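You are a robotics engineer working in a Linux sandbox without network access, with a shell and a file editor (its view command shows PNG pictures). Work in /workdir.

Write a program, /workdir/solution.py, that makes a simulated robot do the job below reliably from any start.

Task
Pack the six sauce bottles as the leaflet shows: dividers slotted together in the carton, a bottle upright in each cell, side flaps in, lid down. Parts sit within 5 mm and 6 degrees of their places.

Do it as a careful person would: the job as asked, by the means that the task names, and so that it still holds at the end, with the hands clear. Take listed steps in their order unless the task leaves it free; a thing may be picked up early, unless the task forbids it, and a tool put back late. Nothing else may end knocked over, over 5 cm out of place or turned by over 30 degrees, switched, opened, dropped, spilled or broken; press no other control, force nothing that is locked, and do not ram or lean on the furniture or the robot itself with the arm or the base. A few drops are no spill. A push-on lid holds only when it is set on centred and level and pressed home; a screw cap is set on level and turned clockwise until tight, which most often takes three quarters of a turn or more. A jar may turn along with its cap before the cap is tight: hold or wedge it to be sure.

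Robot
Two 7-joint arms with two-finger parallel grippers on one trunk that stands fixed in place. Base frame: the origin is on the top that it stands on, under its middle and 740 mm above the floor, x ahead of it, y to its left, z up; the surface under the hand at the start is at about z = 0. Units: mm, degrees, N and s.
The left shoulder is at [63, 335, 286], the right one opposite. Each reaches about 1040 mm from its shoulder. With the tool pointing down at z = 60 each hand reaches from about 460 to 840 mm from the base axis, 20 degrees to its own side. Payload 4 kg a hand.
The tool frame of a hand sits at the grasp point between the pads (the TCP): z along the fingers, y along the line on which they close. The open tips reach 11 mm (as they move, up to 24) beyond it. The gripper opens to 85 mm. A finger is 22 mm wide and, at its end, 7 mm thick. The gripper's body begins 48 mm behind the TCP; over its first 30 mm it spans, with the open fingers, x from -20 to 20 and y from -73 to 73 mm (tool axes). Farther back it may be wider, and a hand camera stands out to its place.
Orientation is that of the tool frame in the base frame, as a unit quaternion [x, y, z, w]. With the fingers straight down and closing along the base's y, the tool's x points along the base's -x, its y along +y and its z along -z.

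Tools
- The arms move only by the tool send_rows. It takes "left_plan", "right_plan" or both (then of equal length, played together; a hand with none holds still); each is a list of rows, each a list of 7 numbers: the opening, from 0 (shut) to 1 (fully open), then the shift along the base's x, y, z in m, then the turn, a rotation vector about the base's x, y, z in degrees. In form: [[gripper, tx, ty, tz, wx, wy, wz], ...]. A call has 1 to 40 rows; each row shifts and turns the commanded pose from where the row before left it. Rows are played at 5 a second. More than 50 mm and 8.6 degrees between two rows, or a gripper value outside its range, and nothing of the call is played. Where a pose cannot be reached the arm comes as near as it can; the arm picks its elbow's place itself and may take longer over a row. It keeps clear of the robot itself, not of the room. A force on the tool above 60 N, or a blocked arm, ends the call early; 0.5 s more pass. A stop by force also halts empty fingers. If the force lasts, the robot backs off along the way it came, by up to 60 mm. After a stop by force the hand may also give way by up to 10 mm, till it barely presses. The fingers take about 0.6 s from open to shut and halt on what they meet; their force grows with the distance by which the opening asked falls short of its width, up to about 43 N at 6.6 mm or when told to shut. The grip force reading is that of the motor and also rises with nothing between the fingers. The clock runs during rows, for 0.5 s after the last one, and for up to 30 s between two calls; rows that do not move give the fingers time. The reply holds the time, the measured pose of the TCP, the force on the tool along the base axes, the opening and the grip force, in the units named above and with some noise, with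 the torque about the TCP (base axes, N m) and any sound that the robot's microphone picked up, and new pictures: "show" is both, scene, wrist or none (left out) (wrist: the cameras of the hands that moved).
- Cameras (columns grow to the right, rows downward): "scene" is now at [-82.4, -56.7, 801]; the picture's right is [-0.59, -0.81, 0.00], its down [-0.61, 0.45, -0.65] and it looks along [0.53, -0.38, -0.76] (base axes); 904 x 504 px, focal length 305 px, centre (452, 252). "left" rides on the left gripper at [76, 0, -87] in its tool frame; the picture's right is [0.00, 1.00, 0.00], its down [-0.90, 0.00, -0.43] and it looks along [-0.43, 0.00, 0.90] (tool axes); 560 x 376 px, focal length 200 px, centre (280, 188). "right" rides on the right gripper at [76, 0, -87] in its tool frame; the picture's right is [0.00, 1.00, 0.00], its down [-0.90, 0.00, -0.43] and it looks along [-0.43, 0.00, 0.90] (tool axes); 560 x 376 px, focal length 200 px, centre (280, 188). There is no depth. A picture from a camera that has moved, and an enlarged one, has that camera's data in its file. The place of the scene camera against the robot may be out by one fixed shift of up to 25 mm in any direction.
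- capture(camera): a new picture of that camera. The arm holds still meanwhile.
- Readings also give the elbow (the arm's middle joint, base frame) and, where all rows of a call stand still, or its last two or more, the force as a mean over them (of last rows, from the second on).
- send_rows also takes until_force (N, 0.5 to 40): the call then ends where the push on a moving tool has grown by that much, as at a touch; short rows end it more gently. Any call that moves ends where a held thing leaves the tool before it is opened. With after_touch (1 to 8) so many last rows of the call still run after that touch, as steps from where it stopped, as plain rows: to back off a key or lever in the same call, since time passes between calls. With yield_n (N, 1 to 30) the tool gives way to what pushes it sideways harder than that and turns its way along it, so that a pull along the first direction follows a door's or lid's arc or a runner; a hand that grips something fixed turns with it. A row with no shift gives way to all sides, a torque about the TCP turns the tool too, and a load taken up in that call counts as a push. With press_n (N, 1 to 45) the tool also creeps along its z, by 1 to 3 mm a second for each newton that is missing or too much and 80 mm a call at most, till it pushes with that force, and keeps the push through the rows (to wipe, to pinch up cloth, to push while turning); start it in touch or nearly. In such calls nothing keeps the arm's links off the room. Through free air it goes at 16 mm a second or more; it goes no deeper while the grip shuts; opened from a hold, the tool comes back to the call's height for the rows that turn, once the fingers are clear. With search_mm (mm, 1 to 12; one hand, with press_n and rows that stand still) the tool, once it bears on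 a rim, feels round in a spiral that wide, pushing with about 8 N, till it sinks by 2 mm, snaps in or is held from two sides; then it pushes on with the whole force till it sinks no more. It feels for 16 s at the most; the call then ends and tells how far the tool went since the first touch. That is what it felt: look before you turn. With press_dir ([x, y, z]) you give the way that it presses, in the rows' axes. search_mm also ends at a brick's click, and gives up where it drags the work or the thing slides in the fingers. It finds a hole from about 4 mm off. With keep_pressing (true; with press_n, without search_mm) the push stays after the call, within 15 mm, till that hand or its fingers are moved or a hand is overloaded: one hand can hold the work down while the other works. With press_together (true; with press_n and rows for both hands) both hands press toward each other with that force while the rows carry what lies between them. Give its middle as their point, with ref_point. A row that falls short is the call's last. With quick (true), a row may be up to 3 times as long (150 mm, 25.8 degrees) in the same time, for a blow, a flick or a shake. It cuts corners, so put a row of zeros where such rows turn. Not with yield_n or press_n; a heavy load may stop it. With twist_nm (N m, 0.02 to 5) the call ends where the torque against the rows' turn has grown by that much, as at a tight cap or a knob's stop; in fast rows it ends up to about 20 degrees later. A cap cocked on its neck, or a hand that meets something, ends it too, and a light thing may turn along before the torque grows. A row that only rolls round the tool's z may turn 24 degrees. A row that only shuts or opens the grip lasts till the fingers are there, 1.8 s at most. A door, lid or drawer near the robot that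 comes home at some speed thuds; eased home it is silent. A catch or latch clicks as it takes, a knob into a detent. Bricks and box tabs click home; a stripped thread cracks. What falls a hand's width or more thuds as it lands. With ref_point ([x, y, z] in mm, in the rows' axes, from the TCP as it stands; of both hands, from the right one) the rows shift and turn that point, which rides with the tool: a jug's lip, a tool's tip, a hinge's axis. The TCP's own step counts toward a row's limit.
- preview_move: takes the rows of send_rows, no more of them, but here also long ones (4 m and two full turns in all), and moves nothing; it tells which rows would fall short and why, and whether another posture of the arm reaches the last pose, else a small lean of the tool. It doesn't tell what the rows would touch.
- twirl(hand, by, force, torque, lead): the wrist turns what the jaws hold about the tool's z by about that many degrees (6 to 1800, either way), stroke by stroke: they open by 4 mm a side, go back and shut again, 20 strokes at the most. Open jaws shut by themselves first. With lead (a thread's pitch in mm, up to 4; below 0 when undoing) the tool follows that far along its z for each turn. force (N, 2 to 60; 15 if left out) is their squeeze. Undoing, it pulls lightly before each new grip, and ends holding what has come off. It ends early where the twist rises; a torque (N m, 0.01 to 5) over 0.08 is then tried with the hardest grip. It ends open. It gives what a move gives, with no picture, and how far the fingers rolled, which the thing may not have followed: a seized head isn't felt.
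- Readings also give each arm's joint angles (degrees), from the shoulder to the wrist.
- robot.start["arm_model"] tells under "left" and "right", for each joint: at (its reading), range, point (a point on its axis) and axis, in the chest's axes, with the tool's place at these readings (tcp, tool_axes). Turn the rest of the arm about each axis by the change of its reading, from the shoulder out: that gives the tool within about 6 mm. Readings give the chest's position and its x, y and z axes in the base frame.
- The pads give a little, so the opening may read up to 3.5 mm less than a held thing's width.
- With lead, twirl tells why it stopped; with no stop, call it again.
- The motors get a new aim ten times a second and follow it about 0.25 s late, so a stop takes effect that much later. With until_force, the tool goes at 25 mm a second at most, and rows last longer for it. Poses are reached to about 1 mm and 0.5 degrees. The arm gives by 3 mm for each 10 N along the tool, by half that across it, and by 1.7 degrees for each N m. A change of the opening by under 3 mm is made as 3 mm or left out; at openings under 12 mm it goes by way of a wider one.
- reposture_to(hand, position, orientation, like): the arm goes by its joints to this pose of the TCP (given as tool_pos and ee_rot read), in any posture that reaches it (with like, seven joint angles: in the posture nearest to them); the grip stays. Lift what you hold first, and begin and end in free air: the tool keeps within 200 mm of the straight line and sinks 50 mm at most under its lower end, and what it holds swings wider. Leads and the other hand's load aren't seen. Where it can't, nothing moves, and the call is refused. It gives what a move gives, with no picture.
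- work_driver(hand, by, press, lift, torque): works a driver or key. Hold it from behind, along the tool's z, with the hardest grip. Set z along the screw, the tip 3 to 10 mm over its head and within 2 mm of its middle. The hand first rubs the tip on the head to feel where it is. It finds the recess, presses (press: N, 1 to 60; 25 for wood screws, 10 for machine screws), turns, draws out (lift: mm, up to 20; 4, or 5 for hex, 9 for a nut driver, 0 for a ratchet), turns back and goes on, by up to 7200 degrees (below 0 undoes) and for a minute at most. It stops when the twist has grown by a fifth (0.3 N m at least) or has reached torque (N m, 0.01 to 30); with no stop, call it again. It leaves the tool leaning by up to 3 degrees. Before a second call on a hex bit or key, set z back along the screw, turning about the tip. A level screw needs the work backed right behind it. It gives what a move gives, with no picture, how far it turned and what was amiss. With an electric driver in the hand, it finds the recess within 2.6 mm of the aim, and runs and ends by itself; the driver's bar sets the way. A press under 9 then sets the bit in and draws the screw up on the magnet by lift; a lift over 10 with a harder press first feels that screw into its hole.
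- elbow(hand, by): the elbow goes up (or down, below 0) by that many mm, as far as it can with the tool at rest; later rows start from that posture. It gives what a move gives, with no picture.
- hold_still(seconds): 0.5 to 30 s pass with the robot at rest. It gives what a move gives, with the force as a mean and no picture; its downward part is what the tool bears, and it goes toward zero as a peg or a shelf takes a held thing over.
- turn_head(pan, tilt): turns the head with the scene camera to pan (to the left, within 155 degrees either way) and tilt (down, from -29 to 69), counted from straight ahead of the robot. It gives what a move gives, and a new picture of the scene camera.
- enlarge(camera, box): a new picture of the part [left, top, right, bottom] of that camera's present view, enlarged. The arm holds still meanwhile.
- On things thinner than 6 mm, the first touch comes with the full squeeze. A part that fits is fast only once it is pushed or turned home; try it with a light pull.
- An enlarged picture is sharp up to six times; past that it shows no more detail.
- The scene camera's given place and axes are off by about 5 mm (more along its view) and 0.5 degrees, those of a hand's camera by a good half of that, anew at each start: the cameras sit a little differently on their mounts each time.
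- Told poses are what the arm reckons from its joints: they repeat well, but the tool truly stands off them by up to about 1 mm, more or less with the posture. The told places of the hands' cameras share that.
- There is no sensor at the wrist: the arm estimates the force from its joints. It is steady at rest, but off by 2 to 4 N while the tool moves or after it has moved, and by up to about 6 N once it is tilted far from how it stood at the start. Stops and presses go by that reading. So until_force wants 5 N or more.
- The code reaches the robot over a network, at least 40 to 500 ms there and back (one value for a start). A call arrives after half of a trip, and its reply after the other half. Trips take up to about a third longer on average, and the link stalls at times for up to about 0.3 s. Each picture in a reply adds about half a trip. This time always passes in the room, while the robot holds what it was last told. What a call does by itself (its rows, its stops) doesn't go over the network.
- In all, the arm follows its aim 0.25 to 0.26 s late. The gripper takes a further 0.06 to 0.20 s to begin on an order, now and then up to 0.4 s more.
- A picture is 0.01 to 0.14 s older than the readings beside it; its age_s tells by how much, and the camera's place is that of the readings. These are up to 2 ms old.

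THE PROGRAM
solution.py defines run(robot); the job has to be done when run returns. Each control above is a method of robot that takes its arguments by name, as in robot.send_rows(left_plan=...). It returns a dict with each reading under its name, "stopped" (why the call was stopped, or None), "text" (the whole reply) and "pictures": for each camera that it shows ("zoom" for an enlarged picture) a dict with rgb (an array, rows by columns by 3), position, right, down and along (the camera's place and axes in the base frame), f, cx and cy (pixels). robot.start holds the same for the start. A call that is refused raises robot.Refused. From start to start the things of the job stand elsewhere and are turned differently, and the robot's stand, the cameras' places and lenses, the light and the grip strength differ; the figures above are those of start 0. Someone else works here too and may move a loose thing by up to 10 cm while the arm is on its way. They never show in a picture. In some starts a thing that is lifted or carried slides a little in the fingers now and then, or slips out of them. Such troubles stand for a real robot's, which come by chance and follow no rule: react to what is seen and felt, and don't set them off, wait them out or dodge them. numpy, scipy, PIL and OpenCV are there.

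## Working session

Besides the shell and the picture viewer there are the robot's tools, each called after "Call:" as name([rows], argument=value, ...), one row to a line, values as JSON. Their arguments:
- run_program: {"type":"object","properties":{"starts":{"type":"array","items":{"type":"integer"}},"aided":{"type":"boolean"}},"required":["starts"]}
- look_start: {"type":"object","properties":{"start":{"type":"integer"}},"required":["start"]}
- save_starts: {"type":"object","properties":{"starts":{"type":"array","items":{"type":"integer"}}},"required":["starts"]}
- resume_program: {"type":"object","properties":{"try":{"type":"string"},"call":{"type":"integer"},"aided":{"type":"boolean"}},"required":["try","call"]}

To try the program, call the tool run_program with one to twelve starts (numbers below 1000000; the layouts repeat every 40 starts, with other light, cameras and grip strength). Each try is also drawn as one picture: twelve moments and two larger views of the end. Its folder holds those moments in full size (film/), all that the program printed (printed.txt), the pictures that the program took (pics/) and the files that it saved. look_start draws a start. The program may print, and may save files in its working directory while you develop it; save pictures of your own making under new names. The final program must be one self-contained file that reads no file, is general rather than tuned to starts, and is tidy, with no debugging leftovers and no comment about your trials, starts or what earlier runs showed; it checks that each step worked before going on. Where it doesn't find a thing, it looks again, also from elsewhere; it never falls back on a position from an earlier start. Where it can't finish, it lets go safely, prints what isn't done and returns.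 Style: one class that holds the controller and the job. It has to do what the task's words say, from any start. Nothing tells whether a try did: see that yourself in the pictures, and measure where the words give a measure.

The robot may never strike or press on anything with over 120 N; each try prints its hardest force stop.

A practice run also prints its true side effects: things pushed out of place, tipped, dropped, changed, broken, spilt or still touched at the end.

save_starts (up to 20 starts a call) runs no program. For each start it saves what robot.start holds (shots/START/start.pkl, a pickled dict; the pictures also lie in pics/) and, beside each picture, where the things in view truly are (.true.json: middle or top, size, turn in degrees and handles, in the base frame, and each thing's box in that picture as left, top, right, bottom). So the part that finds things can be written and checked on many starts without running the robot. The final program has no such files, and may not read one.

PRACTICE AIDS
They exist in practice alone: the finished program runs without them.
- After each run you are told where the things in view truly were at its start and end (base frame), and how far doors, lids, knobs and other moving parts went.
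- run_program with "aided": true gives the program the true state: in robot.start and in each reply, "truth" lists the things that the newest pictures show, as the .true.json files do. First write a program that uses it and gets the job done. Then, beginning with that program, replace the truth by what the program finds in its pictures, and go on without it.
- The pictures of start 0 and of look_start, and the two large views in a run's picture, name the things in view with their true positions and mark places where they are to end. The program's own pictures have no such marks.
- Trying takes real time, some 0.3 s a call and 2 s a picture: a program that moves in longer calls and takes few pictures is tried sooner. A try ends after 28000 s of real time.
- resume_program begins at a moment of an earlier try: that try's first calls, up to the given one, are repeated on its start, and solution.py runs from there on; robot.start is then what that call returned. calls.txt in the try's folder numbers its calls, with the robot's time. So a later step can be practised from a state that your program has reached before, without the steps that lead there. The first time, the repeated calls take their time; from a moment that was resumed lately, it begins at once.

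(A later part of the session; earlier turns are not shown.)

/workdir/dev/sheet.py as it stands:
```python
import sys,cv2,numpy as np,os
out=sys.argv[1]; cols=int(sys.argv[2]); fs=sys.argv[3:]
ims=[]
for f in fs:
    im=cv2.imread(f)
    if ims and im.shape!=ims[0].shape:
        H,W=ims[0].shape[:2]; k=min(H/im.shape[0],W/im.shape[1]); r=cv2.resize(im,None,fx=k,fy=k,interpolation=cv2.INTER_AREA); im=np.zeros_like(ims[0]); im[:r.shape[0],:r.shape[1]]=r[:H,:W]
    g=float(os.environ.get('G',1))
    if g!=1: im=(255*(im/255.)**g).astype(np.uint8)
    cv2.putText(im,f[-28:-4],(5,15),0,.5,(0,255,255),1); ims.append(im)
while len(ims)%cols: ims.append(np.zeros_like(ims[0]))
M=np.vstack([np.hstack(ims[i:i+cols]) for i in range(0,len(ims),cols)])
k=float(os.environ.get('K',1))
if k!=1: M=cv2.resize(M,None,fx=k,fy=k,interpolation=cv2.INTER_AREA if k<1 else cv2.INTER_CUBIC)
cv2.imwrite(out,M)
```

```bash
cd /workdir && python3 - <<'EOF'
import pickle
r=pickle.load(open('runs/006_start35/cartz0.pkl','rb'))
print({k:(v if k!='rgb' else v.shape) for k,v in r['pictures']['zoom'].items()}); print(r['text'][:600])
r=pickle.load(open('runs/006_start35/cart0.pkl','rb'))
print({k:(v if k!='rgb' else v.shape) for k,v in r['pictures']['right'].items()})
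import numpy as np
for s in range(0,40,4):
    st=pickle.load(open(f'shots/{s}/start.pkl','rb')); print(s,[(k,round(p['f'],1),p['cx'],p['cy'],p['rgb'].shape) for k,p in st['pictures'].items()],st['chest position'],st['head pan, tilt'])
EOF
ls runs/008_start35 runs/009_start35 runs/004_start0; G=0.7 python3 dev/sheet.py dev/o.png 3 runs/006_start35/cart[0-2].png runs/006_start35/hand[0-3].png runs/006_start35/top.png runs/006_start35/half.png
```

```text
{'position': array([ 368.9, -403.9,  340.1]), 'right': array([-0.2893, -0.9572,  0.0014]), 'down': array([-0.8631,  0.2615,  0.4322]), 'along': array([-0.414 ,  0.1238, -0.9018]), 'f': 501.2, 'cx': 280.0, 'cy': 270.7, 'age_s': 0.026, 'rgb': (376, 560, 3)}
2.51 times; it has an f, cx and cy of its own
{'position': array([ 368.9, -404.5,  339.7]), 'right': array([-0.2894, -0.9572,  0.0017]), 'down': array([-0.8627,  0.2614,  0.4329]), 'along': array([-0.4149,  0.1238, -0.9014]), 'f': 200.0, 'cx': 280.0, 'cy': 188.0, 'age_s': 0.049, 'rgb': (376, 560, 3)}
0 [('scene', 304.9, 452.0, 252.0, (504, 904, 3)), ('right', 200.0, 280.0, 188.0, (376, 560, 3)), ('left', 200.0, 280.0, 188.0, (376, 560, 3))] [-0.1, -0.2, 285.6] [-36.2, 49.4]
4 [('scene', 314.3, 452.0, 252.0, (504, 904, 3)), ('right', 200.0, 280.0, 188.0, (376, 560, 3)), ('left', 200.0, 280.0, 188.0, (376, 560, 3))] [0.1, 0.2, 285.8] [-28.9, 56.2]
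8 [('scene', 384.5, 452.0, 252.0, (504, 904, 3)), ('right', 200.0, 280.0, 188.0, (376, 560, 3)), ('left', 200.0, 280.0, 188.0, (376, 560, 3))] [0.1, 0.0, 285.9] [-45.3, 49.7]
12 [('scene', 337.8, 452.0, 252.0, (504, 904, 3)), ('right', 200.0, 280.0, 188.0, (376, 560, 3)), ('left', 200.0, 280.0, 188.0, (376, 560, 3))] [-0.1, -0.0, 285.9] [-37.9, 61.5]
16 [('scene', 370.4, 452.0, 252.0, (504, 904, 3)), ('right', 200.0, 280.0, 188.0, (376, 560, 3)), ('left', 200.0, 280.0, 188.0, (376, 560, 3))] [-0.0, 0.0, 285.8] [-51.3, 53.5]
20 [('scene', 416.5, 452.0, 252.0, (504, 904, 3)), ('right', 200.0, 280.0, 188.0, (376, 560, 3)), ('left', 200.0, 280.0, 188.0, (376, 560, 3))] [-0.1, 0.0, 285.8] [-42.8, 64.1]
24 [('scene', 332.7, 452.0, 252.0, (504, 904, 3)), ('right', 200.0, 280.0, 188.0, (376, 560, 3)), ('left', 200.0, 280.0, 188.0, (376, 560, 3))] [-0.0, 0.0, 285.8] [-42.1, 48.6]
28 [('scene', 371.8, 452.0, 252.0, (504, 904, 3)), ('right', 200.0, 280.0, 188.0, (376, 560, 3)), ('left', 200.0, 280.0, 188.0, (376, 560, 3))] [0.0, 0.2, 285.8] [-48.8, 57.0]
32 [('scene', 392.4, 452.0, 252.0, (504, 904, 3)), ('right', 200.0, 280.0, 188.0, (376, 560, 3)), ('left', 200.0, 280.0, 188.0, (376, 560, 3))] [-0.1, -0.0, 285.6] [-53.2, 54.6]
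36 [('scene', 382.4, 452.0, 252.0, (504, 904, 3)), ('right', 200.0, 280.0, 188.0, (376, 560, 3)), ('left', 200.0, 280.0, 188.0, (376, 560, 3))] [0.0, -0.1, 285.9] [-38.9, 56.2]
runs/004_start0:
bot.pkl
bot.png
botz.pkl
botz.png
calls.txt
cart.pkl
cart.png
cartz.pkl
cartz.png
div.pkl
div.png
divz.pkl
divz.png
film
film.png
full.pkl
full.png
leaf.pkl
leaf.png
leafz.pkl
leafz.png
leafz1.pkl
leafz1.png
leafz2.pkl
leafz2.png
leafz3.pkl
leafz3.png
leafz4.pkl
leafz4.png
pics
printed.txt
solution.py

runs/008_start35:
calls.txt
film
film.png
gz0.pkl
gz0.png
gz1.pkl
gz1.png
gz2.pkl
gz2.png
oz0.pkl
oz0.png
oz1.pkl
oz1.png
oz2.pkl
oz2.png
pics
printed.txt
s00_pre.pkl
s00_pre.png
s01_grip.pkl
s01_grip.png
s02_up.pkl
s02_up.png
s03_over.pkl
s03_over.png
s04_in.pkl
s04_in.png
s05_down.pkl
s05_down.png
s06_rel.pkl
s06_rel.png
s07_pre.pkl
s07_pre.png
s08_grip.pkl
s08_grip.png
s09_up.pkl
s09_up.png
s10_over.pkl
s10_over.png
s11_in.pkl
s11_in.png
s12_down.pkl
s12_down.png
s13_rel.pkl
s13_rel.png
s14_pre.pkl
s14_pre.png
s15_grip.pkl
s15_grip.png
s16_up.pkl
s16_up.png
s17_over.pkl
s17_over.png
s18_in.pkl
s18_in.png
s19_down.pkl
s19_down.png
s20_rel.pkl
s20_rel.png
s21_bot.pkl
s21_bot.png
s22_bover.pkl
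s22_bover.png
s23_bin.pkl
s23_bin.png
s24_bot.pkl
s24_bot.png
s25_bover.pkl
s25_bover.png
s26_bin.pkl
s26_bin.png
s27_bot.pkl
s27_bot.png
s28_bover.pkl
s28_bover.png
s29_bin.pkl
s29_bin.png
s30_bot.pkl
s30_bot.png
s31_bover.pkl
s31_bover.png
s32_bin.pkl
s32_bin.png
s33_bot.pkl
s33_bot.png
s34_bover.pkl
s34_bover.png
s35_bin.pkl
s35_bin.png
s36_bot.pkl
s36_bot.png
s37_bover.pkl
s37_bover.png
s38_bin.pkl
s38_bin.png
solution.py

runs/009_start35:
calls.txt
film
film.png
hand0.pkl
hand0.png
hand1.pkl
hand1.png
hand2.pkl
hand2.png
hand3.pkl
hand3.png
pics
printed.txt
s00_a.pkl
s00_a.png
s01_a.pkl
s01_a.png
s02_bot.pkl
s02_bot.png
s03_up.pkl
s03_up.png
s04_bover.pkl
s04_bover.png
s05_bin.pkl
s05_bin.png
s06_bot.pkl
s06_bot.png
s07_up.pkl
s07_up.png
s08_bover.pkl
s08_bover.png
s09_bin.pkl
s09_bin.png
s10_bot.pkl
s10_bot.png
s11_up.pkl
s11_up.png
s12_bover.pkl
s12_bover.png
s13_bin.pkl
s13_bin.png
s14_bot.pkl
s14_bot.png
s15_up.pkl
s15_up.png
s16_bover.pkl
s16_bover.png
s17_bin.pkl
s17_bin.png
s18_bot.pkl
s18_bot.png
s19_up.pkl
s19_up.png
s20_bover.pkl
s20_bover.png
s21_bin.pkl
s21_bin.png
s22_bot.pkl
s22_bot.png
s23_up.pkl
s23_up.png
s24_bover.pkl
s24_bover.png
s25_bin.pkl
s25_bin.png
solution.py
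```

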